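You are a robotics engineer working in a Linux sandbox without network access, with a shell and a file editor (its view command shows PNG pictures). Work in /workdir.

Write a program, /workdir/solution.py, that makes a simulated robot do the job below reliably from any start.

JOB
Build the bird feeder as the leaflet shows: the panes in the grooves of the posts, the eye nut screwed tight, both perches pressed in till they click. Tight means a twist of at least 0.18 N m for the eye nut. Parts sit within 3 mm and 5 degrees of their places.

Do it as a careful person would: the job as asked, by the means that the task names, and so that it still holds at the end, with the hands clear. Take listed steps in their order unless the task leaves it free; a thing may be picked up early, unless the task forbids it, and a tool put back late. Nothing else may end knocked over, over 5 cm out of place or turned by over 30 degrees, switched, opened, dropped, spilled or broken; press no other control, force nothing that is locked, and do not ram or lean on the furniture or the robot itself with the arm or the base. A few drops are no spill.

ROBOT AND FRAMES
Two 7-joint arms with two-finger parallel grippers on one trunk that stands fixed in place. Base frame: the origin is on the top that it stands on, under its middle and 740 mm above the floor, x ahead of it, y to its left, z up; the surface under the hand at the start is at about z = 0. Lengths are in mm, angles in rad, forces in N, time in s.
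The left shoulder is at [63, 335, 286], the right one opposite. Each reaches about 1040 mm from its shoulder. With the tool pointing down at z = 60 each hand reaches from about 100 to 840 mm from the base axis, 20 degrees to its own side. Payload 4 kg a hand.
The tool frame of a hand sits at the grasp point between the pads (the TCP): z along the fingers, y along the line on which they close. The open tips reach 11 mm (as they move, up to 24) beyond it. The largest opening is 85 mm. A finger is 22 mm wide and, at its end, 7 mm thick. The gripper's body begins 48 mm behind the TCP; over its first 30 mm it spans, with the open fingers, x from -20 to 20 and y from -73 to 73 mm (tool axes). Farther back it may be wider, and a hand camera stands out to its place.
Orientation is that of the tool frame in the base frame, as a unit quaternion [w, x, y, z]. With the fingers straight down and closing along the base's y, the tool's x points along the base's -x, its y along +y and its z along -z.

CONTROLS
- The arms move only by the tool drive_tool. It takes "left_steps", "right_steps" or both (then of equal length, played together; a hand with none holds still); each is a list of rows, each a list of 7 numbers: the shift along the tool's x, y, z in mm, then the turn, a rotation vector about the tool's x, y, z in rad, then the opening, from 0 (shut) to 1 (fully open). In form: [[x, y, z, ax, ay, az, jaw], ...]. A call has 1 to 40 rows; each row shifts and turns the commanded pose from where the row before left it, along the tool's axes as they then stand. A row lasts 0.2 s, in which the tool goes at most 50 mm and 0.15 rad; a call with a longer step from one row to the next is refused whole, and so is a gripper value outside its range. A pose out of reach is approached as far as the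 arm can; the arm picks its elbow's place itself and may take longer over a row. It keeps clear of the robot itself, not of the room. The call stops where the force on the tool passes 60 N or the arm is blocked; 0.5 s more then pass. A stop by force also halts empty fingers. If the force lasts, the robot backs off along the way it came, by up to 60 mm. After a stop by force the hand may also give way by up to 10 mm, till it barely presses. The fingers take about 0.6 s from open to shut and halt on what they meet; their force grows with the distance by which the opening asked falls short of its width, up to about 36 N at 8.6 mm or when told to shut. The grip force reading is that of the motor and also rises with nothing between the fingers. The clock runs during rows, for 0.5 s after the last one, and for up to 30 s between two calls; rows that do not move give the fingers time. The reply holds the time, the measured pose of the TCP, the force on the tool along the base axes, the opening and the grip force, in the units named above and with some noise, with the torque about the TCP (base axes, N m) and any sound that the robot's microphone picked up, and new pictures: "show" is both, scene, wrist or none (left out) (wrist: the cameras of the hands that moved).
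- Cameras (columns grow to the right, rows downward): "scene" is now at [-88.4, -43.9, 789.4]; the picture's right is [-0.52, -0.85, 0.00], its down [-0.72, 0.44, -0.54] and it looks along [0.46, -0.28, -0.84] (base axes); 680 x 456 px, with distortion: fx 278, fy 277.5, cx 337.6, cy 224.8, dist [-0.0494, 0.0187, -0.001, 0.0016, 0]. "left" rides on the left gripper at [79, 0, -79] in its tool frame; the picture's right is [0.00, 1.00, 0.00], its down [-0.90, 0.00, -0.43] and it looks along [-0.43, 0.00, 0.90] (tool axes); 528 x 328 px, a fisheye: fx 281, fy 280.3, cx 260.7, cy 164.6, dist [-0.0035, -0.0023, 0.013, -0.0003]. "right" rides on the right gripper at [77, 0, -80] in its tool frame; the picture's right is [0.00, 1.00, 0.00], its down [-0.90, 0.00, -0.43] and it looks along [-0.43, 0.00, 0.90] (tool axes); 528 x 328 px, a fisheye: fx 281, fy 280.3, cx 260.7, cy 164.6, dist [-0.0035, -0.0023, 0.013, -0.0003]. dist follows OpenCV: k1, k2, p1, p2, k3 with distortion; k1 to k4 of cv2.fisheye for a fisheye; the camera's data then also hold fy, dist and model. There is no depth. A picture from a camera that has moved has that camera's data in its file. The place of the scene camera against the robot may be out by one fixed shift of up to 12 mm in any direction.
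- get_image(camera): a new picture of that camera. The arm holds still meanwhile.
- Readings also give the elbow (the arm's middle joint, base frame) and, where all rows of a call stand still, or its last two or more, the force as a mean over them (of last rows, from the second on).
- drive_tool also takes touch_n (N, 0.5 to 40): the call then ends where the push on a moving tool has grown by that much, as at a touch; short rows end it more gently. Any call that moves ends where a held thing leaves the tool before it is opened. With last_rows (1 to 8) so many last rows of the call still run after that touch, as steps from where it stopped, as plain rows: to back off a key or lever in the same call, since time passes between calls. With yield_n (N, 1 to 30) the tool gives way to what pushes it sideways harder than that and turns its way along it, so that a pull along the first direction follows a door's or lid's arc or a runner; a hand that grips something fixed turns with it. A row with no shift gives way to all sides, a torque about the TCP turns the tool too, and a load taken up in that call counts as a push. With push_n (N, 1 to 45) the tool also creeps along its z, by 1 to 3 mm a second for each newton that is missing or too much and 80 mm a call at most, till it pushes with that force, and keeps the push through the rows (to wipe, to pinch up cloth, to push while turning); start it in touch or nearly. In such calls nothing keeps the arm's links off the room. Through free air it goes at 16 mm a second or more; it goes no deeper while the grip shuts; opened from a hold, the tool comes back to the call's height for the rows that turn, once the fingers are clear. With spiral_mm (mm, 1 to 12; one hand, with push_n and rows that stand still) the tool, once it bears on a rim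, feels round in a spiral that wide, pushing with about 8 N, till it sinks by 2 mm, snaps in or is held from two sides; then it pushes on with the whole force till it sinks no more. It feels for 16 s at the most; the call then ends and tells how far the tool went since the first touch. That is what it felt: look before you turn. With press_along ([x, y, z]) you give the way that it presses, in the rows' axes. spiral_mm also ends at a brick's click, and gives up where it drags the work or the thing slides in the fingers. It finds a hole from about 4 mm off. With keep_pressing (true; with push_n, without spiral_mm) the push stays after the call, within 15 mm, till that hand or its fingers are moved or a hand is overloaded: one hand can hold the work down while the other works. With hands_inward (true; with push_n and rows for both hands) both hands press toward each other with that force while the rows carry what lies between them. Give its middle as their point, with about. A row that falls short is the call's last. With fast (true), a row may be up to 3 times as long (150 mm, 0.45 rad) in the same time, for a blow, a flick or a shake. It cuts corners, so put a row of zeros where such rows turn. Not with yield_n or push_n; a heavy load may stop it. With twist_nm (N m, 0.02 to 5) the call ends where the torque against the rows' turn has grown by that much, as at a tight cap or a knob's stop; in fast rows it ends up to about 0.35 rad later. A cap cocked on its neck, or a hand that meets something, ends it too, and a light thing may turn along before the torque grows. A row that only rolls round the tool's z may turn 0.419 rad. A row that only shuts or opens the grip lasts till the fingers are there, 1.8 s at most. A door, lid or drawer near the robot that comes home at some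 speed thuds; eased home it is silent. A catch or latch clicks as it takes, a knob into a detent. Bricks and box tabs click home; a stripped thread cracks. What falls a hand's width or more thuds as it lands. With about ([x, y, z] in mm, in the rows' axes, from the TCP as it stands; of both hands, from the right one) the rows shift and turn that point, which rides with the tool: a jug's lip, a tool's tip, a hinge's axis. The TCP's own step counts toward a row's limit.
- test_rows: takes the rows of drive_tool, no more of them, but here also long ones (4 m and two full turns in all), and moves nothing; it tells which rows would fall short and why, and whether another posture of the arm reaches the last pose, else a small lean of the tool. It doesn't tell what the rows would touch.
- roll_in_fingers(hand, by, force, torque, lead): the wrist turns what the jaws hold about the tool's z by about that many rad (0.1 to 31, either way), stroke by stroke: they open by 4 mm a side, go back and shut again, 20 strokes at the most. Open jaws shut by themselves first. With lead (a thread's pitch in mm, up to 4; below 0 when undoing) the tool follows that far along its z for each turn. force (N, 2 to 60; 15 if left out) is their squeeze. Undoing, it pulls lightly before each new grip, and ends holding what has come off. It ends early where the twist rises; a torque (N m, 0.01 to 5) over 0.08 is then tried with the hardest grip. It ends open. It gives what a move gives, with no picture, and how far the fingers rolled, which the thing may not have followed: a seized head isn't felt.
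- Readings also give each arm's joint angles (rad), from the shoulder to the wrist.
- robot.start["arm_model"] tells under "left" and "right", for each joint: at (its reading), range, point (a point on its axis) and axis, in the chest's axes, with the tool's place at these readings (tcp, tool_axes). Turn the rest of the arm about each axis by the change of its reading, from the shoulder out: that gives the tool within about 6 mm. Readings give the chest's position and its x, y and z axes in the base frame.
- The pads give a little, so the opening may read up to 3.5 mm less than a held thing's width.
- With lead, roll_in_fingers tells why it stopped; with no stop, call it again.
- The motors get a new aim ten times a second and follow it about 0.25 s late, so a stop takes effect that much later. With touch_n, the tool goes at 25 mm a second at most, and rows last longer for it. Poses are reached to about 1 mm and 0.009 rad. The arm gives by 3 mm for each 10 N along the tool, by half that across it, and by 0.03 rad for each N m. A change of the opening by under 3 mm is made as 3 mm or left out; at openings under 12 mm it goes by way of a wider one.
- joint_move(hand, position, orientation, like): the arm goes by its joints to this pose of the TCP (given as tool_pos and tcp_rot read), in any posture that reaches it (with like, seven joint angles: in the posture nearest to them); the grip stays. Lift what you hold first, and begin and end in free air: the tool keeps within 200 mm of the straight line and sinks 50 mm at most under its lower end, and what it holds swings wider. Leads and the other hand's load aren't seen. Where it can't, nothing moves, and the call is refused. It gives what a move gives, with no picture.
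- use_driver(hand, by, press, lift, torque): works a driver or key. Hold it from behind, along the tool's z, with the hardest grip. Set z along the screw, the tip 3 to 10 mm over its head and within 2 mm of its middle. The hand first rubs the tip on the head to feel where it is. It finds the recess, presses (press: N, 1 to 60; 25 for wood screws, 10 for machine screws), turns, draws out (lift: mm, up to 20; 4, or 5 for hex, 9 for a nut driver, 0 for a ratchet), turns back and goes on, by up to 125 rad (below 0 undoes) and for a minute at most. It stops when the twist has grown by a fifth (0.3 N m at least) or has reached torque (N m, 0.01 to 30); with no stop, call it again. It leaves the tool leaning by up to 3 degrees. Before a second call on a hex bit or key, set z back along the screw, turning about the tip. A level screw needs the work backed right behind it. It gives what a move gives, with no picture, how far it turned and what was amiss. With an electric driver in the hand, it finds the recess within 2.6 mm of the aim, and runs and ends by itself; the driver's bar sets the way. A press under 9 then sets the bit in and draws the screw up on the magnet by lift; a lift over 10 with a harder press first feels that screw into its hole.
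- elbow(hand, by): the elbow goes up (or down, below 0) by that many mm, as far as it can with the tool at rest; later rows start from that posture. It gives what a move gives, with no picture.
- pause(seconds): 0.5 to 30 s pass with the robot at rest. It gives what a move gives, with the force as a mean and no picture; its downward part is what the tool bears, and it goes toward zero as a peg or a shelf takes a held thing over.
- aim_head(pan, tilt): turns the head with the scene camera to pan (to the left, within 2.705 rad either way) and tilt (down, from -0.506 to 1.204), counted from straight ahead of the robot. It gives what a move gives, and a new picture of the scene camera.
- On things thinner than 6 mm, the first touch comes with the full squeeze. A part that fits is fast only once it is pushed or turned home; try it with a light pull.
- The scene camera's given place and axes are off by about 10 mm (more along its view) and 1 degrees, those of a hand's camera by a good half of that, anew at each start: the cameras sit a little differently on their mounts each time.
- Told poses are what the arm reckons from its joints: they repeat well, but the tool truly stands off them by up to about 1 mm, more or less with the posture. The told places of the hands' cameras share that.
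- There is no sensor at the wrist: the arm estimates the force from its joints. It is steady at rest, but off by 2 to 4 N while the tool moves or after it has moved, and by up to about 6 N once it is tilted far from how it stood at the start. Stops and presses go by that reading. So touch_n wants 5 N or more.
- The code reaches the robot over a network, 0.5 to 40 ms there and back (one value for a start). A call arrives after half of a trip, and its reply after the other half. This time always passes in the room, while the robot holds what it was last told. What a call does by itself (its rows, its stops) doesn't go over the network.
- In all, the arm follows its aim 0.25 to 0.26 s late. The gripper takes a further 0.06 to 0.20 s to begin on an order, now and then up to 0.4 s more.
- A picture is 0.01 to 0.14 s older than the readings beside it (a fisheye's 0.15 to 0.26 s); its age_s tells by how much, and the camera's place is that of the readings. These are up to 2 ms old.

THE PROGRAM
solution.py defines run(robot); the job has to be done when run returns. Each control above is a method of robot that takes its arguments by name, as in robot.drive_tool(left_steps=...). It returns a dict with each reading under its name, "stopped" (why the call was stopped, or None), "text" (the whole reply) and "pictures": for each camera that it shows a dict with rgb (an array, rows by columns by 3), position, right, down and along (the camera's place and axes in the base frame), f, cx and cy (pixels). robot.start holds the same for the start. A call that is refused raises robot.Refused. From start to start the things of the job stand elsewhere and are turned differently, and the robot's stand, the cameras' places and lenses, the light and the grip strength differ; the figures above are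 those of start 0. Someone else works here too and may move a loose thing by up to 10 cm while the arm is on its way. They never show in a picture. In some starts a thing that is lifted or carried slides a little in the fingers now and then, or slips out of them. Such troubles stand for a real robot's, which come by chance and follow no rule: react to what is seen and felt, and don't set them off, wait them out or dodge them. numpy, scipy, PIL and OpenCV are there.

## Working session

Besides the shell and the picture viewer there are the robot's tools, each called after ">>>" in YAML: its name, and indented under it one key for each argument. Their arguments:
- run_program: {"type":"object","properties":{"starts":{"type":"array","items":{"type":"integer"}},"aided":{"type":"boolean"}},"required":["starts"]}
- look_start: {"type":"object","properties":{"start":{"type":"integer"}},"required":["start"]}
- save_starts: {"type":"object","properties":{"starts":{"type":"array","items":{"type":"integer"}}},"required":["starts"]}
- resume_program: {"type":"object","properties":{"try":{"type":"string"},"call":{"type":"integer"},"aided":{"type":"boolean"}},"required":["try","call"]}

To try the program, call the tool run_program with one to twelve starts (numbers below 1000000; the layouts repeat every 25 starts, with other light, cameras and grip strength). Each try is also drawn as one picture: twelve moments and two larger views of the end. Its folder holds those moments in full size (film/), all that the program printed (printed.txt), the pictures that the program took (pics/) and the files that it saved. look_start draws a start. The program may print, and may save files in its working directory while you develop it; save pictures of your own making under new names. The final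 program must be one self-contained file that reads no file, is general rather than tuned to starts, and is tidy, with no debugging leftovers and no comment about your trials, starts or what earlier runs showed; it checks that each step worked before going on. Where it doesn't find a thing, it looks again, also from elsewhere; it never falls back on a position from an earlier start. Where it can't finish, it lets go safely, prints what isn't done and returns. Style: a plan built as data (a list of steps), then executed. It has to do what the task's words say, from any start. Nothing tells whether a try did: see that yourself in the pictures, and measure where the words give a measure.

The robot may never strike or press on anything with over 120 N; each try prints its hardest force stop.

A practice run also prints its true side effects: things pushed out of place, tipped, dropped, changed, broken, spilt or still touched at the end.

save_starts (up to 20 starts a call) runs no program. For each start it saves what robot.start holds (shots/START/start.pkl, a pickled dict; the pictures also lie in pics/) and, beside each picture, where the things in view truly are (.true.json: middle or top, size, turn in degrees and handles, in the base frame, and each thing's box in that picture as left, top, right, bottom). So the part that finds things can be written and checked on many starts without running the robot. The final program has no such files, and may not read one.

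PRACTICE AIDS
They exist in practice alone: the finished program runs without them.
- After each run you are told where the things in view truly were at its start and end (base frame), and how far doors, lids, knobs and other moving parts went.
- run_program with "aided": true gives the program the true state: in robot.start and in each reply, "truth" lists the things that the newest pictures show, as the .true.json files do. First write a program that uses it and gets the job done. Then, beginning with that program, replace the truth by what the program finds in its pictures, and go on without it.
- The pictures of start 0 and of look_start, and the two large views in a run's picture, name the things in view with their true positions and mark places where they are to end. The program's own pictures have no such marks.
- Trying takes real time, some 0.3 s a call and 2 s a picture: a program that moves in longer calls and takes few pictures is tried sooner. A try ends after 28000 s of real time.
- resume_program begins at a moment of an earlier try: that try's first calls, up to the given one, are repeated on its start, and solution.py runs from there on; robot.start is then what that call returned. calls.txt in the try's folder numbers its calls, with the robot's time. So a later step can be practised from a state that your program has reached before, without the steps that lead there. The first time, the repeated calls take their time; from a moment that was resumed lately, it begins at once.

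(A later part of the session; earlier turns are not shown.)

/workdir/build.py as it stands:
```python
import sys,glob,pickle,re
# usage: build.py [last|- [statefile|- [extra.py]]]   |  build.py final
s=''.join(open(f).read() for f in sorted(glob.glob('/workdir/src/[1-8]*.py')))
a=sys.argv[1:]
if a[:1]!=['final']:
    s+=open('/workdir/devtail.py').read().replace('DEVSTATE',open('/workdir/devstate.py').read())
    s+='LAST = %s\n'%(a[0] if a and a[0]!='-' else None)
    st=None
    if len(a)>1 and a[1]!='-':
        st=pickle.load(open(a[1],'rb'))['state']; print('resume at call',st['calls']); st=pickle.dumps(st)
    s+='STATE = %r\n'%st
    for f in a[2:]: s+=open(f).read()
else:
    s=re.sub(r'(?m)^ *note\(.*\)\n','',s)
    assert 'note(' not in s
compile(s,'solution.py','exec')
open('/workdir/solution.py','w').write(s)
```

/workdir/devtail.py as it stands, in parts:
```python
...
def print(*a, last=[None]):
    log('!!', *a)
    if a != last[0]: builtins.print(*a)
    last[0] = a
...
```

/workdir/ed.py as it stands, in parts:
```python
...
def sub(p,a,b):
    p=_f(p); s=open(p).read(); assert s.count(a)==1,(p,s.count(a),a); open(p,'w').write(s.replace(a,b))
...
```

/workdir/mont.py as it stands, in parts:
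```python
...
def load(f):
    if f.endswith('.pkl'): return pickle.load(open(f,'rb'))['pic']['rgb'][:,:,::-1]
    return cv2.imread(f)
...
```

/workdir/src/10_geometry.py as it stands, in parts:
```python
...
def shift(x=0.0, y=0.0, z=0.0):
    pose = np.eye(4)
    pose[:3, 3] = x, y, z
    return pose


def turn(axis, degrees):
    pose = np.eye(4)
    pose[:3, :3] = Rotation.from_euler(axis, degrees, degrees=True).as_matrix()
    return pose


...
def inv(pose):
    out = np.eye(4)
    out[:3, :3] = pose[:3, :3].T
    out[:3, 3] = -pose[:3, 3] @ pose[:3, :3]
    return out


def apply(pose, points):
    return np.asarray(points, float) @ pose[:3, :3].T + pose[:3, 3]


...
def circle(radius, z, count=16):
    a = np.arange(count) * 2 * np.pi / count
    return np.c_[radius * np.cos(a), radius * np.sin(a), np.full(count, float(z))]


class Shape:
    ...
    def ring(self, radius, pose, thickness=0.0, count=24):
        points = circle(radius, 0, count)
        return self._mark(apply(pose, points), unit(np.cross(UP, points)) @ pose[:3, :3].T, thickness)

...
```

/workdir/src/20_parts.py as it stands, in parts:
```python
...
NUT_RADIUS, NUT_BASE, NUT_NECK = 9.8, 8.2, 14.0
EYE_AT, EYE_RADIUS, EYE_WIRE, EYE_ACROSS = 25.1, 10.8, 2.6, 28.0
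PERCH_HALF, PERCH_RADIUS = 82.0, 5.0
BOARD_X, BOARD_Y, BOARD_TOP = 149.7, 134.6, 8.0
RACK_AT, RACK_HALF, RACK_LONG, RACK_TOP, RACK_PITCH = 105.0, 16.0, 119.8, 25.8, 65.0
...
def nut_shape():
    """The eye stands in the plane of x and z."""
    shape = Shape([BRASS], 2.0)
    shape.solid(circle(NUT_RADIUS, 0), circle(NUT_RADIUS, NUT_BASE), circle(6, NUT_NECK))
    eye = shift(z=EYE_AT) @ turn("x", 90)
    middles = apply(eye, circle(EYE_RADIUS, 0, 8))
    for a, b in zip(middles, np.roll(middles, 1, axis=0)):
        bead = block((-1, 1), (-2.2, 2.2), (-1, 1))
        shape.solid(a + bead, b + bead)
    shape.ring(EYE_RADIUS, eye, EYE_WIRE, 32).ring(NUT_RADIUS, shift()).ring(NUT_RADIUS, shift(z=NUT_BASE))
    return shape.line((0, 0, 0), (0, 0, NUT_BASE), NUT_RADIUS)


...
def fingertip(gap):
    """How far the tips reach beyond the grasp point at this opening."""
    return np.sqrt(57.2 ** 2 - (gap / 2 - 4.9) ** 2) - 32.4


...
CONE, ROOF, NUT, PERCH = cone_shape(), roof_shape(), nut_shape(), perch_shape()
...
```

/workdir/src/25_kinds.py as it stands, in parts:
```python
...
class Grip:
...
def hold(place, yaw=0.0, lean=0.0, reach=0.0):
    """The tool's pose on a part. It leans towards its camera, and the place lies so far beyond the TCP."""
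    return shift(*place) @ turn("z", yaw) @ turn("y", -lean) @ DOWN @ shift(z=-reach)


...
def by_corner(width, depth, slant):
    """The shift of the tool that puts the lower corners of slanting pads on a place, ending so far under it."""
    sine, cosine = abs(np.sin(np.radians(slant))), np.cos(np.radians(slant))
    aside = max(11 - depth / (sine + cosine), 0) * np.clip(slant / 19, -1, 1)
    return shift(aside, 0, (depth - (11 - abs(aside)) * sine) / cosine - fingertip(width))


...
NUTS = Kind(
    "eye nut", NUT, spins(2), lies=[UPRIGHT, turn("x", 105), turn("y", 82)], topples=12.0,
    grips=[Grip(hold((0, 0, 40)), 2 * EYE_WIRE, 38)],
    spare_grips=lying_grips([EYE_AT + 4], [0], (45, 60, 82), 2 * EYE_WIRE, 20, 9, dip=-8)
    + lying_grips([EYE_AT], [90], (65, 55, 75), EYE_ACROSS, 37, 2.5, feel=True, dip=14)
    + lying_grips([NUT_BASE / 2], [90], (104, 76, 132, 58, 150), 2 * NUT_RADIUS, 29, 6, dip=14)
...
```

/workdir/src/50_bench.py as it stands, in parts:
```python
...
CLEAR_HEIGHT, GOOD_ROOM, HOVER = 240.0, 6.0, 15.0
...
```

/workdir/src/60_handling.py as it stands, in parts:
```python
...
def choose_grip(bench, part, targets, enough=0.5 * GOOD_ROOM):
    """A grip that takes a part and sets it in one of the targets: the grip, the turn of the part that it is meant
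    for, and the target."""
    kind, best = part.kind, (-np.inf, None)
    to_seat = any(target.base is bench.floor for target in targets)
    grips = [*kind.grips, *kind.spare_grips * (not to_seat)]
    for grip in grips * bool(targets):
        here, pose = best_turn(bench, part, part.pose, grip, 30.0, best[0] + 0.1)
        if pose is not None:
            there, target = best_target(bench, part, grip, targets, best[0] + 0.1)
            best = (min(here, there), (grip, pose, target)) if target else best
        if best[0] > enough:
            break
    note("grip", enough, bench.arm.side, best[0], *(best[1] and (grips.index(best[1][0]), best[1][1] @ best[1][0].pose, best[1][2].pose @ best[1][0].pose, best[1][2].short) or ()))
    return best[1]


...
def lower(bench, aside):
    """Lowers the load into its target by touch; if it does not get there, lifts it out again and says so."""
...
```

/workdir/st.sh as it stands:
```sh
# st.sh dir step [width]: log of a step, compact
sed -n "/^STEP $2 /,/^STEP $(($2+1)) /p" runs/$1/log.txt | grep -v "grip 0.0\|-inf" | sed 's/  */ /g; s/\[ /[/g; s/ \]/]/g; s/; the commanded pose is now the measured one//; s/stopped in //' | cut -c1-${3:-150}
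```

```bash
cd /workdir && cat m6.py; cat mock.py; cat devtail.py; ls runs | tail -30
```

```text
# ladder incl. drag on simulated drops: m6.py file kind [every] | case...
from mock import *
import dev
VERB[0]=False; os.environ['ORDER']='B'
C=ld(sys.argv[1]); kind=dict(cone=CONES,post=POSTS,pane=PANES,roof=ROOFS,nut=NUTS,perch=PERCHES)[sys.argv[2]]
class Found(Exception): pass
def nt(what,*a):
    if what=='drag': raise Found(*a)
dev.note=nt
def setup(i):
    c=C[i]; b=Bench(R0)
    for p,(pose,seat,home) in zip(b.parts,c['all']): p.pose,p.seat,p.home,p.lost=pose,seat,pose if seat is None else home,False
    part=b.parts[c['part']]; part.home=c['all'][c['part']][2]; part.pose=c['pose']
    b.left.pose=b.left.aim=b.left.parked; b.right.pose=b.right.aim=upright((500,-300,330),180); return b,part
def try_drag(b,part):
    for side in part.kind.hands:
        b.arm=getattr(b,side)
        try: drag(b,part)
        except Found as f:
            way,tool=f.args; b.arm.gap=b.arm.opening=0; m=go(b,raised(tool,12)); part.pose=shift(*way)@part.pose; b.arm.pose=b.arm.aim=shift(*way)@raised(tool,15)
            return 'drag%s%.0f%s'%(side[0],np.linalg.norm(way),m)
    return 'NODRAG'
def run1(i):
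    b,part=setup(i); t=time.time(); out=[]; m=part.middle; ax=part.pose[:3,0 if kind is PERCHES else 2]
    d='%d m%s f%s tilt %.0f hd %.0f ny %.0f'%(i,m.round().astype(int).tolist(),apply(inv(nearest_turn(FLOORS,b.floor.pose,UPRIGHT)),m)[:2].round().astype(int).tolist(),angle_between(ax,UP),heading(ax),angle_between(part.pose[:3,1],UP))
    if m[2]<-20: return 'OFF',d,0
    for _ in range(10):
        if not b.loose(kind): break
        was,r=simulate(b,kind)
        if r=='NOGRIP': r=try_drag(b,part)
        if not was: out.append(r)
        if r=='NODRAG': break
    return ' '.join(out)+('' if not b.loose(kind) or r=='NODRAG' else ' LOOP'),d,time.time()-t
if __name__=='__main__':
    b=Bench(R0); I=[i for i,c in enumerate(C) if b.parts[c['part']].kind is kind]
    I=I[::int(sys.argv[3])] if len(sys.argv)==4 else [int(a) for a in sys.argv[3:]] or I
    from multiprocessing import Pool
    import collections,re
    R=Pool(2).map(run1,I,1); pickle.dump(list(zip(I,R)),open('m6_%s.pkl'%sys.argv[2],'wb'))
    print(sys.argv[2],len(I),dict(collections.Counter(re.sub(r':([lr])\d+',r'\1',r[0]) for r in R)),'tmax %.0f'%max(r[2] for r in R))
    for r in [r for r in R if 'NO' in r[0] or 'LOOP' in r[0]][:16]: print('  ',r[0],r[1])
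from tr import *
DEV=dict(calls=0,n=0,step=0)
exec(open('/workdir/devstate.py').read())
import dev
def note(what,*a):
    if VERB[0]: print('  ',what,*[ps(x) if getattr(x,'shape',0)==(4,4) else x if not isinstance(x,(Part,list)) else '' for x in a])
VERB=[True]; dev.note=note
class R0:
    start=ld('/workdir/shots/0/start.pkl')
def bench_of(d):
    b=Bench(R0); restore(b,d['state']); return b
def truth_bench(s):
    V,T=load(s); b=Bench(R0); K=dict(floor=FLOORS,cone=CONES,post=POSTS,pane=PANES,roof=ROOFS,nut=NUTS,perch=PERCHES,rack=RACKS,tray=BOARDS)
    for k,P in T:
        p=[p for p in b.parts if p.kind is K[k] and p.lost][0]; p.pose=p.home=P; p.lost=False
    b.left.pose=b.left.aim=b.left.parked; b.arm.pose=b.arm.aim=V[13].tool
    return b
def go(b,T):
    o=b.other(b.arm); o.pose=o.aim=o.parked
    r=b.route(b.arm,T,14.0); m=''
    if r is None: r=b.route(b.arm,T,6.0); m='m6' if r else 'NOROUTE'
    b.arm.pose=b.arm.aim=T; return m
def simulate(b,kind):
    parts=sorted(b.loose(kind),key=lambda p:(p.pose is not p.home,np.linalg.norm(p.middle-b.floor.middle)))
    G=(seats,homes,lay_bys,turnabouts); L=list(itertools.product(G,parts,kind.hands))
    if os.environ.get('ORDER')=='B': L.sort(key=lambda x:x[1].pose is x[1].home)
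    for goals,part,side in L:
        b.arm=getattr(b,side); c=choose_grip(b,part,goals(b,part))
        if c: break
    else: return None,'NOGRIP'
    g,P,tg=c; was=part.pose is part.home; part.pose=P; b.arm.opening=b.arm.gap=g.opening; o=[go(b,backed_off(P@g.pose))]
    b.load,b.grip,b.in_hand,b.target=part,g,inv(g.pose),tg; b.arm.gap=g.width; b.arm.pose=b.arm.aim=raised(P@g.pose,30)
    o.append(go(b,raised(mouth_of(b),HOVER)@g.pose).replace('NOROUTE','NOCARRY')); b.load=None; part.pose=tg.pose
    if tg.base is b.floor: part.seat=tg.place
    if tg.base is None:
        up=part.pose[2,:3]; flat=max(((kind.lies[0]@spin)[2,:3] for spin in spins(4)),key=lambda w:w@up)
        if angle_between(up,flat)>kind.topples+1: flat=max(((lie@spin)[2,:3] for lie in kind.lies for spin in spins(24 if kind is CONES else 4)),key=lambda w:w@up)
        R=part.pose@twist(np.r_[0,0,0,unit(np.cross(flat,up))*np.radians(angle_between(flat,up))]); part.pose=raised(R,-apply(R,kind.shape.skin)[:,2].min())
    b.arm.gap=g.opening; b.arm.pose=b.arm.aim=backed_off(raised(tg.pose,tg.short)@g.pose,35)
    return was,'%s:%s%d%s'%(goals.__name__[:4],side[0],([*kind.grips,*kind.spare_grips]).index(g),''.join(o))
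if __name__=='__main__':
    VERB[0]=len(sys.argv)==2
    for s in ([int(a) for a in sys.argv[1:]] or S12):
        b=truth_bench(s); t=time.time()
        print(s,*[simulate(b,kind)[1].replace('seat:','') for kind in [CONES]+[POSTS]*4+[PANES]*4+[ROOFS,NUTS,PERCHES,PERCHES]],'%.0fs'%(time.time()-t),flush=True)


# ---- DEV
import pickle, time as _time, builtins, traceback
DEV = dict(n=0, calls=0, truth=None, t=0, step=0)
np.set_printoptions(precision=2, suppress=True, linewidth=200)
_LOG = open('log.txt', 'w')
def log(*a): builtins.print(*a, file=_LOG, flush=True)
def print(*a, last=[None]):
    log('!!', *a)
    if a != last[0]: builtins.print(*a)
    last[0] = a
def ps(T): return '%s %s' % (T[:3, 3].round(2), Rotation.from_matrix(T[:3, :3]).as_euler('xyz', degrees=True).round(1))
def note(what, *a):
    if what in ("seen", "held"):
        part, pose, share, views = a[:4]
        if pose is None: return log('   %s %s: none' % (what, part.kind.name))
        d = untwist(inv(part.pose) @ nearest_turn(part.kind, pose, part.pose))
        return log('   %s %s v%s %.2f moved %s %s -> %s' % (what, part.kind.name, [v.n for v in views], share, d[:3], np.degrees(d[3:]).round(1), ps(pose)), *np.round(a[4:], 1))
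    log('  ', what, *[ps(x) if getattr(x, 'shape', 0) == (4, 4) else np.array(x).round(1).tolist() if isinstance(x, list) else round(x, 2) if isinstance(x, float) else x for x in a])
class Spy:
    def __init__(s, r): s._r = r; s.start = r.start; s.Refused = r.Refused
    def __getattr__(s, k):
        f = getattr(s._r, k)
        def g(**kw):
            o = f(**kw); DEV['calls'] += 1; DEV['t'] = o.get('t', DEV.get('t'))
            if o.get('truth'): DEV['truth'] = o['truth']
            x = [l for l in o['text'].split('\n') if any(w in l.lower() for w in ('sound', 'heard', 'click', 'thud', 'stop', 'short'))]
            sd = 'left' if 'left_steps' in kw else 'right'
            x = ['touch %s f %s m %s' % (o[sd + '_tool_pos'], o[sd + '_wrist_force'], o[sd + '_moment']) + l[:l.find(':')].replace('stopped in', '') + ' gave' * ('gave' in l) if 'changed by as much as was asked' in l else l for l in x]
            if DEV.get('verbose'): log('      <%d>' % DEV['calls'], k, {a: b for a, b in kw.items() if 'steps' not in a}, len(kw.get(sd + '_steps', [])), o[sd + '_tool_pos'], o[sd + '_wrist_force'], o[sd + '_moment'], o[sd + '_joint angles'], o['stopped'])
            if x: log('      [%d t%.0f]' % (DEV['calls'], DEV['t']), ' | '.join(x))
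            return o
        return g
_picture = Arm.picture
def _pic(self):
    v = _picture(self); v.n = DEV['n']; DEV['n'] += 1
    pickle.dump(dict(pic=self.reply['pictures'][self.side], tool=v.tool, gap=v.gap, mount=self.mount.copy(), cast=self.cast, truth=self.reply.get('truth'), call=DEV['calls'], side=self.side, state=state(DEV['bench'])), open('v%03d.pkl' % v.n, 'wb'))
    return v
Arm.picture = _pic
DEVSTATE
def run(robot):
    robot = Spy(robot); bench = DEV['bench'] = Bench(robot)
    first = 0
    if STATE is not None:
        s = pickle.loads(STATE); restore(bench, s); first = s['step']; DEV.update(calls=s['calls'], n=s['n'])
    try:
        for i, step in list(enumerate(PLAN))[first:LAST]:
            DEV['step'] = i
            log('STEP', i, step[0], 'after call', DEV['calls'], 't', DEV.get('t'), 'cpu %.0f' % _time.process_time())
            pickle.dump(dict(state=state(bench)), open('s%02d.pkl' % i, 'wb'))
            if not carry_out(bench, *step):
                print('GAVE UP at', i, step[0]); bench.arm.picture()
                if not (DEV.get('goon') and i in (5, 13, 15) and not bench.load): break
        else:
            DEV['step'] = i + 1; pickle.dump(dict(state=state(bench)), open('s%02d.pkl' % (i + 1), 'wb')); print('END after call', DEV['calls'], 'cpu %.0f' % _time.process_time())
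        if LAST is None:
            carry_out(bench, "set down what the hand holds", empty_hand); carry_out(bench, "take the hands away", withdraw)
    except Exception:
        log(traceback.format_exc()); builtins.print('CRASH', traceback.format_exc()[-600:])
033_start114
033_start124
034_start104
035_start115
035_start116
035_start118
035_start119
036_start118
037_start118
038_start118
039_start100
039_start105
039_start106
039_start108
039_start110
039_start113
039_start117
039_start149
040_start120
040_start121
040_start122
040_start123
040_start125
040_start130
040_start133
040_start135
040_start138
040_start143
041_start105
042_start105
```

```bash
cd /workdir && ls runs/042_start105 runs/042_start105/film | head -80 && grep -n "drag\|bears" runs/042_start105/log.txt | head -20; cat vv.py; cat m7.py
```

```text
runs/042_start105:
calls.txt
film
film.png
log.txt
pics
printed.txt
s15.pkl
solution.py
v102.pkl
v103.pkl
v104.pkl
v105.pkl
v106.pkl
v107.pkl
v108.pkl
v109.pkl
v110.pkl
v111.pkl
v112.pkl
v113.pkl
v114.pkl
v115.pkl
v116.pkl
v117.pkl
v118.pkl
v119.pkl
v120.pkl
v121.pkl
v122.pkl
v123.pkl
v124.pkl
v125.pkl
v126.pkl
v127.pkl
v128.pkl
v129.pkl
v130.pkl
v131.pkl
v132.pkl
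v133.pkl
v134.pkl
v135.pkl
v136.pkl
v137.pkl
v138.pkl
v139.pkl
v140.pkl
v141.pkl
v142.pkl
v143.pkl
v144.pkl
v145.pkl
v146.pkl
v147.pkl
v148.pkl
v149.pkl
v150.pkl
v151.pkl
v152.pkl
v153.pkl
v154.pkl
v155.pkl
v156.pkl

runs/042_start105/film:
00_720s.png
01_760s.png
02_804s.png
03_850s.png
04_895s.png
05_946s.png
06_1056s.png
07_1116s.png
08_1181s.png
09_1246s.png
10_1311s.png
11_1315s.png
73:   drag [16.93 10.65 -0.03] [576.35 -98.14  31.53] [135.   0.  30.]
75:   bears 7.9 [ 1.15 -0.66 -0.93] [-1.7 -1.8  7.7]
76:   dragged [16.25  9.94 -5.33] [-5.3 -4.1  6.3]
152:   drag [16.93 10.64 -0.02] [576.01 -98.21  30.83] [135.   0.  30.]
154:   bears 9.0 [ 1.19  0.61 -0.23] [-2.4 -0.8  7.9]
155:   dragged [16.09 10.91 -4.33] [-8.2 -4.8 10. ]
231:   drag [16.93 10.65 -0.02] [ 577.27 -100.42   33.59] [180.  45. 120.]
235:   bears 7.8 [-0.37  2.12 -0.19] [-1.7 -0.2  7.8]
236:   dragged [16.23 11.52 -7.19] [-1.4 -1.4  0.8]
314:   drag [16.93 10.65 -0.02] [578.55 -98.18  31.03] [135.   0.  30.]
316:   bears 8.2 [ 1.05  0.18 -0.23] [-1.9 -2.1  8. ]
317:   dragged [15.15 10.38 -4.73] [-9.  -4.5 10.9]
393:   drag [16.93 10.65 -0.03] [578.76 -97.68  31.62] [135.   0.  30.]
394:   bears 7.5 [-0.36  1.08 -0.82] [-3.2 -2.1  7.2]
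395:   dragged [14.84 11.28 -4.82] [-7.3 -3.7  9.5]
473:   drag [16.92 10.67 -0.02] [ 579.52 -104.06   33.36] [180.  45. 150.]
475:   bears 8.2 [0.98 0.36 0.14] [-3.3 -1.7  8.7]
476:   dragged [16.48 10.86 -8.56] [-2.5 -0.3  2. ]
550:   drag [16.93 10.65 -0.02] [ 584.44 -100.65   28.08] [135.   0.  30.]
552:   bears 7.5 [ 1.66 -0.35  2.22] [-2.9 -2.2  7.2]
from dev import *
ALL = [FLOORS, CONES, POSTS, PANES, ROOFS, NUTS, PERCHES, RACKS, BOARDS]
def lv(run,n):
    f=glob.glob('/workdir/runs/%03d_*/v%03d.pkl'%(run,n))[0] if isinstance(run,int) else glob.glob('/workdir/runs/%s/v%03d.pkl'%(run,n))[0]
    d=ld(f); v=View(d['pic'],d['tool'],d['gap'],d['mount'],d['cast'] if d.get('cast') is not None else table_tone([d['pic']])); v.d=d; s=d['state']
    v.items=[(ALL[k].shape,p) for k,p,q in s['parts']] if s else []; v.fix=[]
    v.load=s and s['load']; v.n=n
    return v
def raw(v,sc=1,label=True):
    im=cv2.resize(v.rgb[:,:,::-1].clip(0,255).astype(np.uint8),None,fx=sc,fy=sc,interpolation=cv2.INTER_CUBIC)
    if label: cv2.putText(im,str(v.n),(4,14),0,0.5,(0,255,255),1)
    return im
if __name__=='__main__':
    run=sys.argv[1]; run=int(run) if run.isdigit() else run; sc=float(sys.argv[2]); ims=[]
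    for a in sys.argv[3:]:
        v=lv(run,int(a.rstrip('o')))
        ims.append(show(v,v.items+v.fix,sc,crop=False) if a.endswith('o') else raw(v,sc))
    sheet(ims)
# m7.py file kind cases: why no drag + picture
import sys; A=sys.argv[:]; sys.argv=A[:3]
from m6 import *
def render(items,eye,at,n=260,f=520):
    z=unit(at-eye); x=unit(np.cross(z,UP)); y=np.cross(z,x); g=np.stack(np.meshgrid(np.arange(n)-n/2,np.arange(n)-n/2),-1).reshape(-1,2)
    rays=unit(z*f+g[:,:1]*x+g[:,1:]*y); depth=np.full(len(rays),1e4); col=np.full((len(rays),3),90.); F=np.zeros(len(rays))
    for k,(sh,P,c) in enumerate(items):
        d,face=sh.cast(apply(inv(P),eye),rays@P[:3,:3]); m=d<depth; depth[m]=d[m]; col[m]=c; F[m]=face[m]+10000*k+1
    im=col.reshape(n,n,3); F=F.reshape(n,n); im[:-1,:-1][(F[1:,:-1]!=F[:-1,:-1])|(F[:-1,1:]!=F[:-1,:-1])]*=.5; return im.astype(np.uint8)
ims=[]
for i in A[3:]:
    b,part=setup(int(i)); I=[(p.kind.shape,p.pose,(255,255,0) if p is part else (90,140,220) if p.kind in(FLOORS,POSTS) else (200,220,220)) for p in b.parts]+[(FURNITURE,np.eye(4),(160,100,160))]
    im=render(I,part.middle+((170,30,130) if kind is NUTS else (190,-130,330)),part.middle,f=520 if kind is NUTS else 420); cv2.putText(im,i,(3,14),0,.5,(0,255,255)); ims.append(im)
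    if os.environ.get('WHY'):
      for side in kind.hands:
        b.arm=getattr(b,side); print(i,side,sum(suitability(b,t,Grip(UPRIGHT,0,0),b.fixtures(part),12.,0.)>0 for t in bearings_on(part)),[w.round().tolist() for w in itertools.islice(ways_out(b,part),2)])
sheet(ims)
```

```bash
cd /workdir && OMP_NUM_THREADS=1 python3 vv.py 042_start105 1 104 105 106 107 154 155 && grep -v "^   grip" runs/042_start105/log.txt | head -40 | cut -c1-200
```

```text
STEP 15 start the eye nut on the rod after call 334 t 0 cpu 1
   drag [16.93 10.65 -0.03] [576.35 -98.14  31.53] [135.   0.  30.]
      [338 t746] touch [577.1, -98.9, 30.8] f [-0.4, -0.7, 1.8] m [0.02, -0.01, 0.08] row 16 (right hand)
   bears 7.9 [ 1.15 -0.66 -0.93] [-1.7 -1.8  7.7]
   dragged [16.25  9.94 -5.33] [-5.3 -4.1  6.3]
!! start the eye nut on the rod: no grip fits the eye nut
   seen floor v[102, 103, 104] 0.87 moved [0.04 0.08 0.09] [ 0. -0. -0.] -> [ 533.83 -203.66    0.14] [-0.   0.   2.2]
   seen eye nut v[102, 103, 104] 0.82 moved [0.31 0.37 0.36] [ 0.2 -0.6 -0.1] -> [ 558.2  -116.21   12.44] [-102.9   -5.3  -81.3]
   seen eye nut v[105, 106, 107] 0.73 moved [ 0.85  0.28 -0.31] [-0.7 -2.1  0.2] -> [ 557.97 -117.13   12.32] [-103.8   -4.6  -79.3]
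   drag [16.93 10.64 -0.02] [576.01 -98.21  30.83] [135.   0.  30.]
      [359 t808] touch [576.8, -97.9, 30.8] f [-1.0, -0.2, 2.1] m [0.14, -0.05, -0.04] row 16 (right hand)
   bears 9.0 [ 1.19  0.61 -0.23] [-2.4 -0.8  7.9]
   dragged [16.09 10.91 -4.33] [-8.2 -4.8 10. ]
!! start the eye nut on the rod: no grip fits the eye nut
   seen floor v[108, 109, 110] 0.86 moved [ 0.11 -0.2   0.11] [-0.  0.  0.] -> [ 533.95 -203.85    0.25] [-0.   0.1  2.2]
   seen eye nut v[108, 109, 110] 0.84 moved [0.72 0.21 0.29] [ 0.3 -0.5 -0.1] -> [ 558.34 -117.81   12.11] [-103.6   -4.6  -78.8]
   seen eye nut v[111, 112, 113] 0.78 moved [ 0.29 -0.   -0.13] [-0.1 -2.4  0.2] -> [ 558.27 -118.12   12.17] [-103.8   -3.9  -76.5]
   drag [16.93 10.65 -0.02] [ 577.27 -100.42   33.59] [180.  45. 120.]
   settle False [ 1.53 -0.58  0.21]
   settle True [ 1.43 -0.48  0.11]
      [382 t874] touch [576.7, -99.3, 33.9] f [-0.6, -0.9, 2.0] m [0.35, -0.04, 0.03] row 16 (right hand)
   bears 7.8 [-0.37  2.12 -0.19] [-1.7 -0.2  7.8]
   dragged [16.23 11.52 -7.19] [-1.4 -1.4  0.8]
!! start the eye nut on the rod: no grip fits the eye nut
   seen floor v[114, 115, 116] 0.87 moved [-0.02  0.18  0.02] [-0. -0. -0.] -> [ 533.92 -203.67    0.27] [-0.   0.   2.2]
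   seen eye nut v[114, 115, 116] 0.86 moved [ 0.07 -0.62  2.48] [0.3 1.6 0.3] -> [ 560.77 -117.59   12.18] [-103.4   -3.9  -78.2]
   seen eye nut v[117, 118, 119] 0.74 moved [ 0.64 -0.01 -0.07] [ 0.4 -1.3 -1. ] -> [ 560.84 -118.23   12.25] [-103.1   -4.6  -76.7]
   drag [16.93 10.65 -0.02] [578.55 -98.18  31.03] [135.   0.  30.]
      [402 t932] touch [579.1, -98.3, 31.2] f [-0.2, -1.3, 0.8] m [0.1, 0.02, -0.03] row 16 (right hand)
   bears 8.2 [ 1.05  0.18 -0.23] [-1.9 -2.1  8. ]
   dragged [15.15 10.38 -4.73] [-9.  -4.5 10.9]
!! start the eye nut on the rod: no grip fits the eye nut
   seen floor v[120, 121, 122] 0.86 moved [-0.09  0.04  0.09] [-0.  0.  0.] -> [ 533.83 -203.64    0.36] [-0.1  0.1  2.2]
   seen eye nut v[120, 121, 122] 0.94 moved [0.93 0.07 0.21] [ 0.3 -1.2 -0.3] -> [ 561.24 -119.1    12.2 ] [-102.9   -4.6  -75.5]
   seen eye nut v[123, 124, 125] 0.75 moved [-1.64 -0.94 -0.06] [-0.5  1.9 -0.3] -> [ 560.96 -117.4    13.  ] [-103.3   -5.3  -77.3]
   drag [16.93 10.65 -0.03] [578.76 -97.68  31.62] [135.   0.  30.]
   bears 7.5 [-0.36  1.08 -0.82] [-3.2 -2.1  7.2]
   dragged [14.84 11.28 -4.82] [-7.3 -3.7  9.5]
!! start the eye nut on the rod: no grip fits the eye nut
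   seen floor v[126, 127, 128] 0.86 moved [ 0.16 -0.18 -0.04] [-0. -0.  0.] -> [ 533.99 -203.82    0.32] [-0.1  0.   2.2]
```

View /workdir/v/a.png

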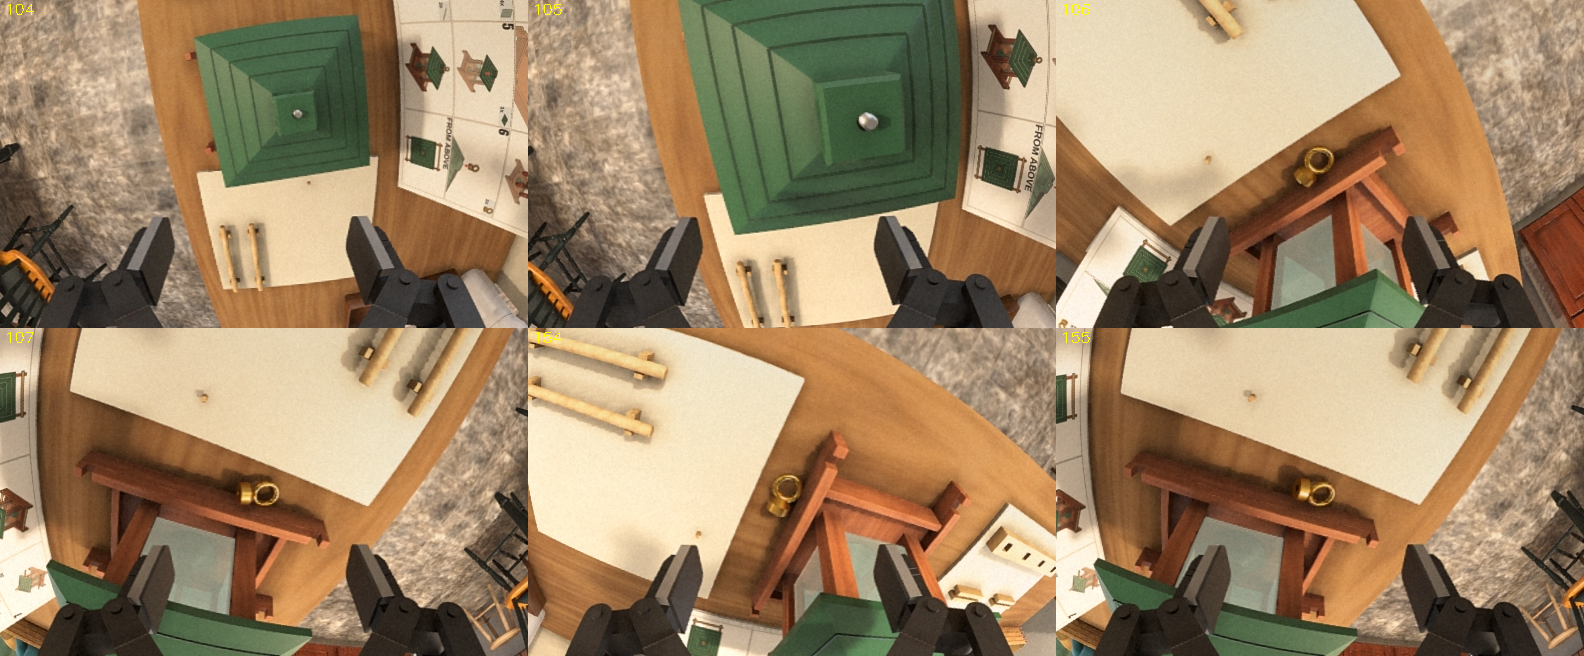

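```bash
cd /workdir && grep -n -A22 "^def rough_grips" old/src_ctx10a/60_handling.py; grep -n "rough" old/src_ctx10a/*.py; OMP_NUM_THREADS=1 python3 - <<'E'
import pickle,collections,re
R=pickle.load(open('m6_nut.pkl','rb'))
print(len(R),collections.Counter(r[1][0].split()[0] for r in R).most_common())
for i,r in R:
    if 'drag' in r[0].lower() or 'LOOP' in r[0]: print(r[0][:70],r[1])
E
```

```text
114:def rough_grips(part):
115-    """Grips on the base of the nut as it lies, from all round. They only serve to move it into the open."""
116-    base, points = apply(part.pose, (0, 0, NUT_BASE - 2)), apply(part.pose, NUT.skin)
117-    across = {yaw: apply(inv(hold(base, yaw)), points)[:, 1] for yaw in range(0, 360, 15)}
118-    depth = max(base[2] - points[:, 2].min() - 3.5, 3.0)
119-    for yaw, lean in sorted(itertools.product(across, (0, 30, -30, 48, -48, 62, -62)),
120-                            key=lambda way: abs(hold(base, way[0])[:3, 1] @ part.pose[:3, 2]) + abs(way[1]) / 150):
121-        for deep in (depth, 3.0):
122-            tool = hold(base, yaw, lean) @ shift(y=(across[yaw].min() + across[yaw].max()) / 2)
123-            tool = tool @ by_corner(2 * NUT_RADIUS, deep, -lean)
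124-            yield Grip(inv(part.pose) @ tool, 2 * NUT_RADIUS, np.ptp(across[yaw]) + 8, rough=True)
125-
126-
127-def choose_grip(bench, part, targets, enough=0.5 * GOOD_ROOM):
128-    """A grip that takes a part and sets it in one of the targets: the grip, the turn of the part that it is meant
129-    for, and the target."""
130-    kind, best = part.kind, (-np.inf, None)
131-    to_seat = any(target.base is bench.floor for target in targets)
132-    as_it_lies = all(target.base is None and angle_between(target.pose[2, :3], part.pose[2, :3]) < 50 for target in targets)
133-    grips = [*kind.grips, *kind.spare_grips * (not to_seat), *(rough_grips(part) if kind is NUTS and as_it_lies else ())]
134-    for grip in grips * bool(targets):
135-        here, pose = best_turn(bench, part, part.pose, grip, 30.0, best[0] + 0.1, [UPRIGHT] * grip.rough)
136-        if pose is not None:
old/src_ctx10a/25_kinds.py:19:    rough: bool = False     # the part may turn as the fingers shut
old/src_ctx10a/40_arm.py:76:        """Place, lean and yaw, with the yaw counted so that the wrist never turns through its stop."""
old/src_ctx10a/40_arm.py:117:        """Goes through the goals in straight lines, coming to rest at each."""
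old/src_ctx10a/50_bench.py:114:        """A clear way to a pose: up, across and down; if need be with a step aside at its ends, or through a hub."""
old/src_ctx10a/55_looking.py:188:        rough = guesses(FLOORS, [view], bench.things(floor), floor.pose[:3, 3], 250, tumbled=False)
old/src_ctx10a/55_looking.py:189:        pose, sure = recognise(FLOORS, rough, [view], (5, 8, 0.5), bench.things(floor))
old/src_ctx10a/60_handling.py:114:def rough_grips(part):
old/src_ctx10a/60_handling.py:124:            yield Grip(inv(part.pose) @ tool, 2 * NUT_RADIUS, np.ptp(across[yaw]) + 8, rough=True)
old/src_ctx10a/60_handling.py:133:    grips = [*kind.grips, *kind.spare_grips * (not to_seat), *(rough_grips(part) if kind is NUTS and as_it_lies else ())]
old/src_ctx10a/60_handling.py:135:        here, pose = best_turn(bench, part, part.pose, grip, 30.0, best[0] + 0.1, [UPRIGHT] * grip.rough)
old/src_ctx10a/60_handling.py:174:    return arm.gap > 3 if grip.rough else abs(arm.gap - grip.width) < min(2.5, grip.width / 2)
5 [('dragr90', 1), ('dragr20', 1), ('turn:r49', 1), ('dragr30', 1), ('turn:r87', 1)]
dragr90 turn:r64 home:r7 seat:r0 56 m[525, -126, 9] f[-24, 87] tilt 94 hd 174 ny 34
dragr20 dragr20 dragr20 dragr20 dragr20 turn:r63 home:r7 seat:r0 61 m[486, -94, 9] f[-70, 108] tilt 94 hd 177 ny 34
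dragr30 turn:r50 lay_:r11 seat:r0 92 m[540, -112, 9] f[-19, 98] tilt 94 hd 18 ny 146
```

```bash
cd /workdir && sh st.sh 039_start105 15 170 | head -70; cat ds2.py
```

```text
STEP 15 start the eye nut on the rod after call 292 t 616.3 cpu 69
 grip 3.0 right 6.0 0 [502.97 -47.26 48.9] [-180. 0.1 85.9] [534. -202.44 237.41] [180. -0. -57.5] 0.0
 seen eye nut v[88] 0.90 moved [-0.17 0.37 0.05] [0.1 -0.2 0.5] -> [503.33 -47.18 8.95] [0.1 -0.3 -93.7]
 gripped 5.5 [0.35 -0.33 -0.45]
 [299 t630] heard: thud | row 12 (right hand): the held thing left the tool
!! start the eye nut on the rod: the part slipped out of the fingers
 seen floor v[89, 90, 91] 0.84 moved [-0.08 -0.27 -0.3] [0. 0. 0.1] -> [533.78 -202.85 0.12] [-0. 0. 2.5]
 seen eye nut v[89, 90, 91] 0.00 moved [39.22 95.29 43.99] [0.3 0.3 89.9] -> [532.31 -206.06 197.59] [-0.1 -0. 122.9]
 seen eye nut v[89, 90, 91] 0.75 moved [-25.18 27.19 -147.69] [9.1 -8.9 72.6] -> [548.63 -114.27 5.66] [-1.7 11.8 105.7]
 seen eye nut v[92, 93, 94] 0.89 moved [-20.05 -15.49 11.06] [-95.5 65.1 -24.] -> [527.51 -97.57 11.94] [103.9 -9.4 48.6]
 grip 3.0 right 2.3 186 [539.93 -97.8 34.27] [180. 30. 90.] [560.22 -747.96 32.2] [-171.3 36. -122.4] 0.0
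 seen eye nut v[95] 0.62 moved [0.44 0.05 0.54] [1.7 3.3 0.6] -> [527.62 -98.22 11.69] [-102.8 9.3 -134.8]
 gripped 0.0 [0.48 0.25 -3.69]
!! start the eye nut on the rod: the fingers missed the eye nut
 seen floor v[96, 97, 98] 0.85 moved [-0.02 -0.89 -0.06] [-0. 0. -0.3] -> [533.8 -203.74 0.05] [-0.1 0.1 2.2]
 seen eye nut v[96, 97, 98] 0.15 moved [-0.25 -0.08 0.8] [0.1 0.3 0.] -> [528.37 -98.59 11.63] [-102.7 9.2 -135.1]
 seen eye nut v[96, 97, 98] 0.86 moved [-8.87 -7.24 33.16] [-2.1 -48.7 -25.1] -> [557.89 -115.91 12.86] [103.1 5.4 98.1]
 seen eye nut v[99, 100, 101] 0.79 moved [0.78 0.3 -0.51] [0.1 -2. -0.3] -> [557.45 -116.78 12.75] [-103.1 -5.2 -79.9]
!! start the eye nut on the rod: no grip fits the eye nut
 seen floor v[102, 103, 104] 0.86 moved [0.12 0.1 -0.14] [0. -0. -0.] -> [533.92 -203.64 -0.09] [-0. 0.1 2.2]
 seen eye nut v[102, 103, 104] 0.92 moved [3.11 0.84 1.19] [0.6 -5.8 -1.2] -> [558.97 -119.75 11.95] [-103.1 -5. -73.9]
 seen eye nut v[105, 106, 107] 0.79 moved [-1.99 -0.54 -0.29] [-0.2 2. 0.3] -> [558.24 -117.84 12.36] [-103.1 -5.2 -75.9]
!! start the eye nut on the rod: no grip fits the eye nut
 seen floor v[108, 109, 110] 0.86 moved [-0.09 0.07 0.38] [-0. -0. -0.] -> [533.82 -203.58 0.3] [-0. 0. 2.2]
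 seen eye nut v[108, 109, 110] 0.91 moved [1.2 0.14 -0.12] [0.4 -1.1 -0.2] -> [558.39 -119.05 12.37] [-102.8 -5.2 -74.7]
 seen eye nut v[111, 112, 113] 0.83 moved [-1.05 -0.26 -0.01] [-0.6 1.4 -0.3] -> [558.15 -118.01 12.53] [-103.3 -5.7 -76.]
!! start the eye nut on the rod: no grip fits the eye nut
 seen floor v[114, 115, 116] 0.86 moved [-0.01 -0.23 -0.2] [-0. 0. 0.] -> [533.82 -203.81 0.1] [-0. 0. 2.2]
 seen eye nut v[114, 115, 116] 0.90 moved [1.64 0.53 0.] [0.3 -1.7 -0.4] -> [558.44 -119.67 12.18] [-103.2 -5.7 -74.3]
 seen eye nut v[117, 118, 119] 0.81 moved [-1.52 -0.71 0.07] [-0.6 2.1 -0.1] -> [558.24 -118.08 12.7] [-103.6 -6.3 -76.3]
!! start the eye nut on the rod: no grip fits the eye nut
 seen floor v[120, 121, 122] 0.85 moved [-0.02 -0.03 0.02] [-0. 0. 0.1] -> [533.8 -203.83 0.12] [-0.1 0.1 2.2]
 seen eye nut v[120, 121, 122] 0.92 moved [1.84 0.78 0.1] [0.5 -2.6 -0.6] -> [558.61 -119.96 12.12] [-103.4 -6.2 -73.6]
 seen eye nut v[123, 124, 125] 0.79 moved [-2.4 -0.65 -0.18] [-0.7 3.7 0.7] -> [557.89 -117.6 12.54] [-103.7 -6.4 -77.3]
 settle False [-1.7 0.8 0.3]
 settle True [-1.5 1.3 0.5]
!! start the eye nut on the rod: no grip fits the eye nut
 settle False [-1.25 0.74 -2.07]
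 settle True [-1.15 0.64 -1.07]
 seen floor v[126, 127, 128] 0.88 moved [0.06 0.13 0.02] [0. 0. -0.1] -> [533.86 -203.7 0.14] [-0. 0.1 2.2]
 seen eye nut v[126, 127, 128] 0.90 moved [1.92 0.18 0.34] [0.5 -2.9 -0.6] -> [558.6 -119.43 12.5] [-103.4 -6.4 -74.4]
 seen eye nut v[129, 130, 131] 0.83 moved [-1.68 -0.76 -0.06] [-0.2 1.7 0.4] -> [558.24 -117.72 13.07] [-103.4 -6.4 -76.1]
!! start the eye nut on the rod: no grip fits the eye nut
 seen floor v[132, 133, 134] 0.84 moved [0.2 -0.06 0.08] [-0. -0. 0.] -> [534.06 -203.75 0.22] [-0.1 0.1 2.2]
 seen eye nut v[132, 133, 134] 0.90 moved [1.49 0.85 0.42] [0.3 -1.5 -0.3] -> [558.82 -119.21 12.31] [-103.3 -6.4 -74.6]
 seen eye nut v[135, 136, 137] 0.79 moved [-1.36 -0.34 -0.44] [-0.4 2. 0.1] -> [558.12 -117.95 12.59] [-103.4 -6.7 -76.5]
 settle False [-2.3 1. -0.7]
 settle True [-1. 0.8 -0.9]
!! start the eye nut on the rod: no grip fits the eye nut
 seen floor v[138, 139, 140] 0.86 moved [0.16 -0.09 -0.61] [0.1 -0. 0.1] -> [534.22 -203.84 -0.39] [0. 0. 2.3]
 seen eye nut v[138, 139, 140] 0.89 moved [2.13 0.8 0.44] [0.5 -3.7 -0.7] -> [558.87 -120.05 11.97] [-103.3 -6.6 -72.8]
 seen eye nut v[141, 142, 143] 0.80 moved [-2.39 -0.97 -0.42] [-0.5 4.2 0.5] -> [557.96 -117.73 12.73] [-103.3 -7. -76.9]
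!! start the eye nut on the rod: no grip fits the eye nut
!! GAVE UP at 15 start the eye nut on the rod
# drops along the present routes: ds2.py out.pkl kindname:count ...
from dropsim import *
N={a.split(':')[0]:int(a.split(':')[1]) for a in sys.argv[2:]}
def cases(s):
    rng=np.random.default_rng(s+77); b=truth_bench(s); out=[]
    for kind in [CONES]+[POSTS]*4+[PANES]*4+[ROOFS,NUTS,PERCHES,PERCHES]:
        parts=sorted(b.loose(kind),key=lambda p:np.linalg.norm(p.middle-b.floor.middle)); b.arm=getattr(b,kind.hands[0]); o=b.other(b.arm); o.pose=o.aim=o.parked
        part,c=next(((p,c) for p in parts for c in [choose_grip(b,p,seats(b,p))] if c),(None,None))
        if c is None: continue
        g,P,tg=c; part.pose=P; b.load,b.grip,b.in_hand,b.target=part,g,inv(g.pose),tg; b.arm.gap=g.width; b.arm.pose=b.arm.aim=raised(P@g.pose,30)
        n=N.get(kind.name.split()[-1],0); r=n and b.route(b.arm,raised(mouth_of(b),HOVER+10*kind.slender)@g.pose,14.0)
        if r:
            path=[b.arm.aim]
            for goal in r: path+=b.arm.between(path[-1],goal,30.)
            for _ in range(n):
                i=rng.integers(1,len(path)); T=blend(path[i-1],path[i],rng.random()); L=drop(b.things(part),kind.shape,T@b.in_hand,(path[i]-path[i-1])[:3,3]*5*rng.random(),rng)
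                out.append(dict(s=s,part=b.parts.index(part),pose=L,tool=T,all=[(p.pose.copy(),p.seat,p.home) for p in b.parts]))
        b.load=None; part.pose=tg.pose; part.seat=tg.place; b.arm.pose=b.arm.aim=upright((500,-220,300),180)
    return out
from multiprocessing import Pool
C=sum(Pool(2).map(cases,S12),[]); pickle.dump(C,open(sys.argv[1],'wb')); print(len(C))
```

```bash
cd /workdir && cat ed.py && cp -r src old/src_ctx11a && OMP_NUM_THREADS=1 python3 - <<'E'
from ed import *
sub('60_handling','''def choose_grip(bench, part, targets, enough=0.5 * GOOD_ROOM):''','''def grips_across(nut):
    """Grips on the two outermost points of the nut as it lies, from all round, where the pads cover both."""
    rims = [circle(NUT_RADIUS, z, 32) for z in (0, NUT_BASE)] + [apply(EYE, circle(EYE_ACROSS / 2, 0, 32))]
    points, ground = apply(nut.pose, np.vstack(rims)), apply(nut.pose, NUT.skin)[:, 2].min()
    for lean, yaw in itertools.product((0, 30, -30, 45, -45, 60, -60), range(0, 360, 10)):
        way = turn("z", yaw)[:3, 1]
        low, high = sorted(points[np.argsort(points @ way)[[0, -1]]], key=lambda point: point[2])
        width = abs((high - low) @ way)
        tool = hold(low + way * ((high - low) @ way) / 2, yaw, lean) @ by_corner(width, min(low[2] - ground, 5), -lean)
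        aside, _, ahead = apply(inv(tool), high)
        if abs(aside) < 10 and ahead < fingertip(width) - 1 and np.linalg.norm(high - low) < 1.08 * width:
            yield Grip(inv(nut.pose) @ tool, width, width + 9, feel=low[2] - ground < 5)


def choose_grip(bench, part, targets, enough=0.5 * GOOD_ROOM):''')
sub('60_handling','''    grips = [*kind.grips, *kind.spare_grips * (not to_seat)]
''','''    grips = kind.grips if to_seat else [*kind.grips, *kind.spare_grips, *(grips_across(part) if kind is NUTS else ())]
''')
sub('20_parts','''    eye = shift(z=EYE_AT) @ turn("x", 90)
    middles = apply(eye, circle''','''    middles = apply(EYE, circle''')
sub('20_parts','shape.ring(EYE_RADIUS, eye, EYE_WIRE, 32)','shape.ring(EYE_RADIUS, EYE, EYE_WIRE, 32)')
sub('20_parts','''PERCH_HALF, PERCH_RADIUS = 82.0, 5.0
''','''EYE = shift(z=EYE_AT) @ turn("x", 90)
PERCH_HALF, PERCH_RADIUS = 82.0, 5.0
''')
E
python3 build.py; cat dev.py | head -20; cat t20.py; (time OMP_NUM_THREADS=1 timeout 560 python3 m6.py drops_nut.pkl nut 2) 2>&1 | cut -c1-1500
```

```text
import glob
def _f(p): return p if '/' in p else glob.glob('/workdir/src/'+p.replace('.py','')+'*.py')[0]
def sub(p,a,b):
    p=_f(p); s=open(p).read(); assert s.count(a)==1,(p,s.count(a),a); open(p,'w').write(s.replace(a,b))
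def cut(p,a,b,new):
    p=_f(p); s=open(p).read(); i=s.index(a); j=s.index(b,i) if b else len(s); open(p,'w').write(s[:i]+new+s[j:])
import glob,pickle,os,sys,time
_src=''.join(open(f).read() for f in sorted(glob.glob('/workdir/src/[1-8]*.py')))
exec(compile(_src,'SRC','exec'))
np.set_printoptions(precision=2,suppress=True,linewidth=170)
def ld(f): return pickle.load(open(f,'rb'))
def oldview(f,mount):
    d=ld(f); T=shift(*d['p']); T[:3,:3]=d['R']; return View(d['pic'],T,d['gap'],mount)
def show(view,items,sc=3,crop=True,reach=1.5,pad=12):
    im=cv2.resize(view.rgb[:,:,::-1].clip(0,255).astype(np.uint8),None,fx=sc,fy=sc,interpolation=cv2.INTER_CUBIC); al=[]
    for i,(sh,po) in enumerate(items):
        P,px,n,l=view.outline(sh,po,items[:i]+items[i+1:])
        if not len(px): continue
        off,cl=view.edges(px,n,reach); al.append(px)
        for p,o,c in zip(px,off,cl):
            cv2.circle(im,tuple(int(round(a*16)) for a in (p+.5)*sc-.5),20,(0,255,0) if abs(o)<.5 and c>.15 else (0,255,255) if abs(o)<1.2 and c>.15 else (255,0,255),-1,cv2.LINE_AA,4)
    if crop and al:
        a=np.vstack(al); lo=((a.min(0)-pad).clip(0)*sc).astype(int); hi=((a.max(0)+pad)*sc).astype(int); im=im[lo[1]:hi[1],lo[0]:hi[0]]
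    return im
def sheet(ims,out='/workdir/v/a.png',W=1600):
    rows=[];cur=[]
from mock import *
VERB[0]=False
b=bench_of(lv(sys.argv[1],int(sys.argv[2])).d); kind=globals()[sys.argv[3]]; b.load=None
for p in b.loose(kind):
    if apart(kind,p.pose,p.home)<5: p.pose=p.home
    p.lost=False
os.environ['ORDER']='B'
for _ in range(4):
    if b.loose(kind): t=time.time(); print(simulate(b,kind),round(time.time()-t))
multiprocessing.pool.RemoteTraceback: 
"""
Traceback (most recent call last):
  File "/workdir/m6.py", line 29, in run1
    was,r=simulate(b,kind)
          ~~~~~~~~^^^^^^^^
  File "/workdir/mock.py", line 40, in simulate
    return was,'%s:%s%d%s'%(goals.__name__[:4],side[0],([*kind.grips,*kind.spare_grips]).index(g),''.join(o))
                                                       ~~~~~~~~~~~~~~~~~~~~~~~~~~~~~~~~~~~~~~~^^^
ValueError: Grip(pose=array([[ -0.02,   0.97,  -0.25,   5.25],
       [  0.54,   0.22,   0.81, -20.17],
       [  0.84,  -0.12,  -0.53,  30.2 ],
       [  0.  ,   0.  ,   0.  ,   1.  ]]), width=np.float64(27.24841667194735), opening=np.float64(36.24841667194735), feel=np.True_) is not in list
"""

The above exception was the direct cause of the following exception:

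Traceback (most recent call last):
  File "/workdir/m6.py", line 39, in <module>
    R=Pool(2).map(run1,I,1); pickle.dump(list(zip(I,R)),open('m6_%s.pkl'%sys.argv[2],'wb'))
ValueError: Grip(pose=array([[ -0.02,   0.97,  -0.25,   5.25],
       [  0.54,   0.22,   0.81, -20.17],
       [  0.84,  -0.12,  -0.53,  30.2 ],
       [  0.  ,   0.  ,   0.  ,   1.  ]]), width=np.float64(27.24841667194735), opening=np.float64(36.24841667194735), feel=np.True_) is not in list

real	2m21.852s
user	4m30.933s
sys	0m0.208s
```

```bash
cd /workdir && OMP_NUM_THREADS=1 python3 - <<'E'
from ed import *
sub('/workdir/mock.py',"([*kind.grips,*kind.spare_grips]).index(g)","([*kind.grips,*kind.spare_grips,g]).index(g)")
E
OMP_NUM_THREADS=1 python3 t20.py 039_start105 101 NUTS; (time OMP_NUM_THREADS=1 timeout 500 python3 m6.py drops_nut.pkl nut 2) 2>&1 | cut -c1-1500
```

```text
(None, 'NOGRIP') 9
(None, 'NOGRIP') 9
(None, 'NOGRIP') 9
(None, 'NOGRIP') 8
nut 48 {'turnr lay_r seatr': 8, 'homel seatr': 5, 'seatr': 5, 'turnr homer seatr': 9, 'homer seatr': 12, 'lay_l homer seatr': 4, 'turnl homel seatr': 1, 'dragr20 turnr homer seatr': 2, 'dragr20 turnr lay_r seatr': 1, 'OFF': 1} tmax 29

real	2m25.037s
user	4m42.815s
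sys	0m0.107s
```

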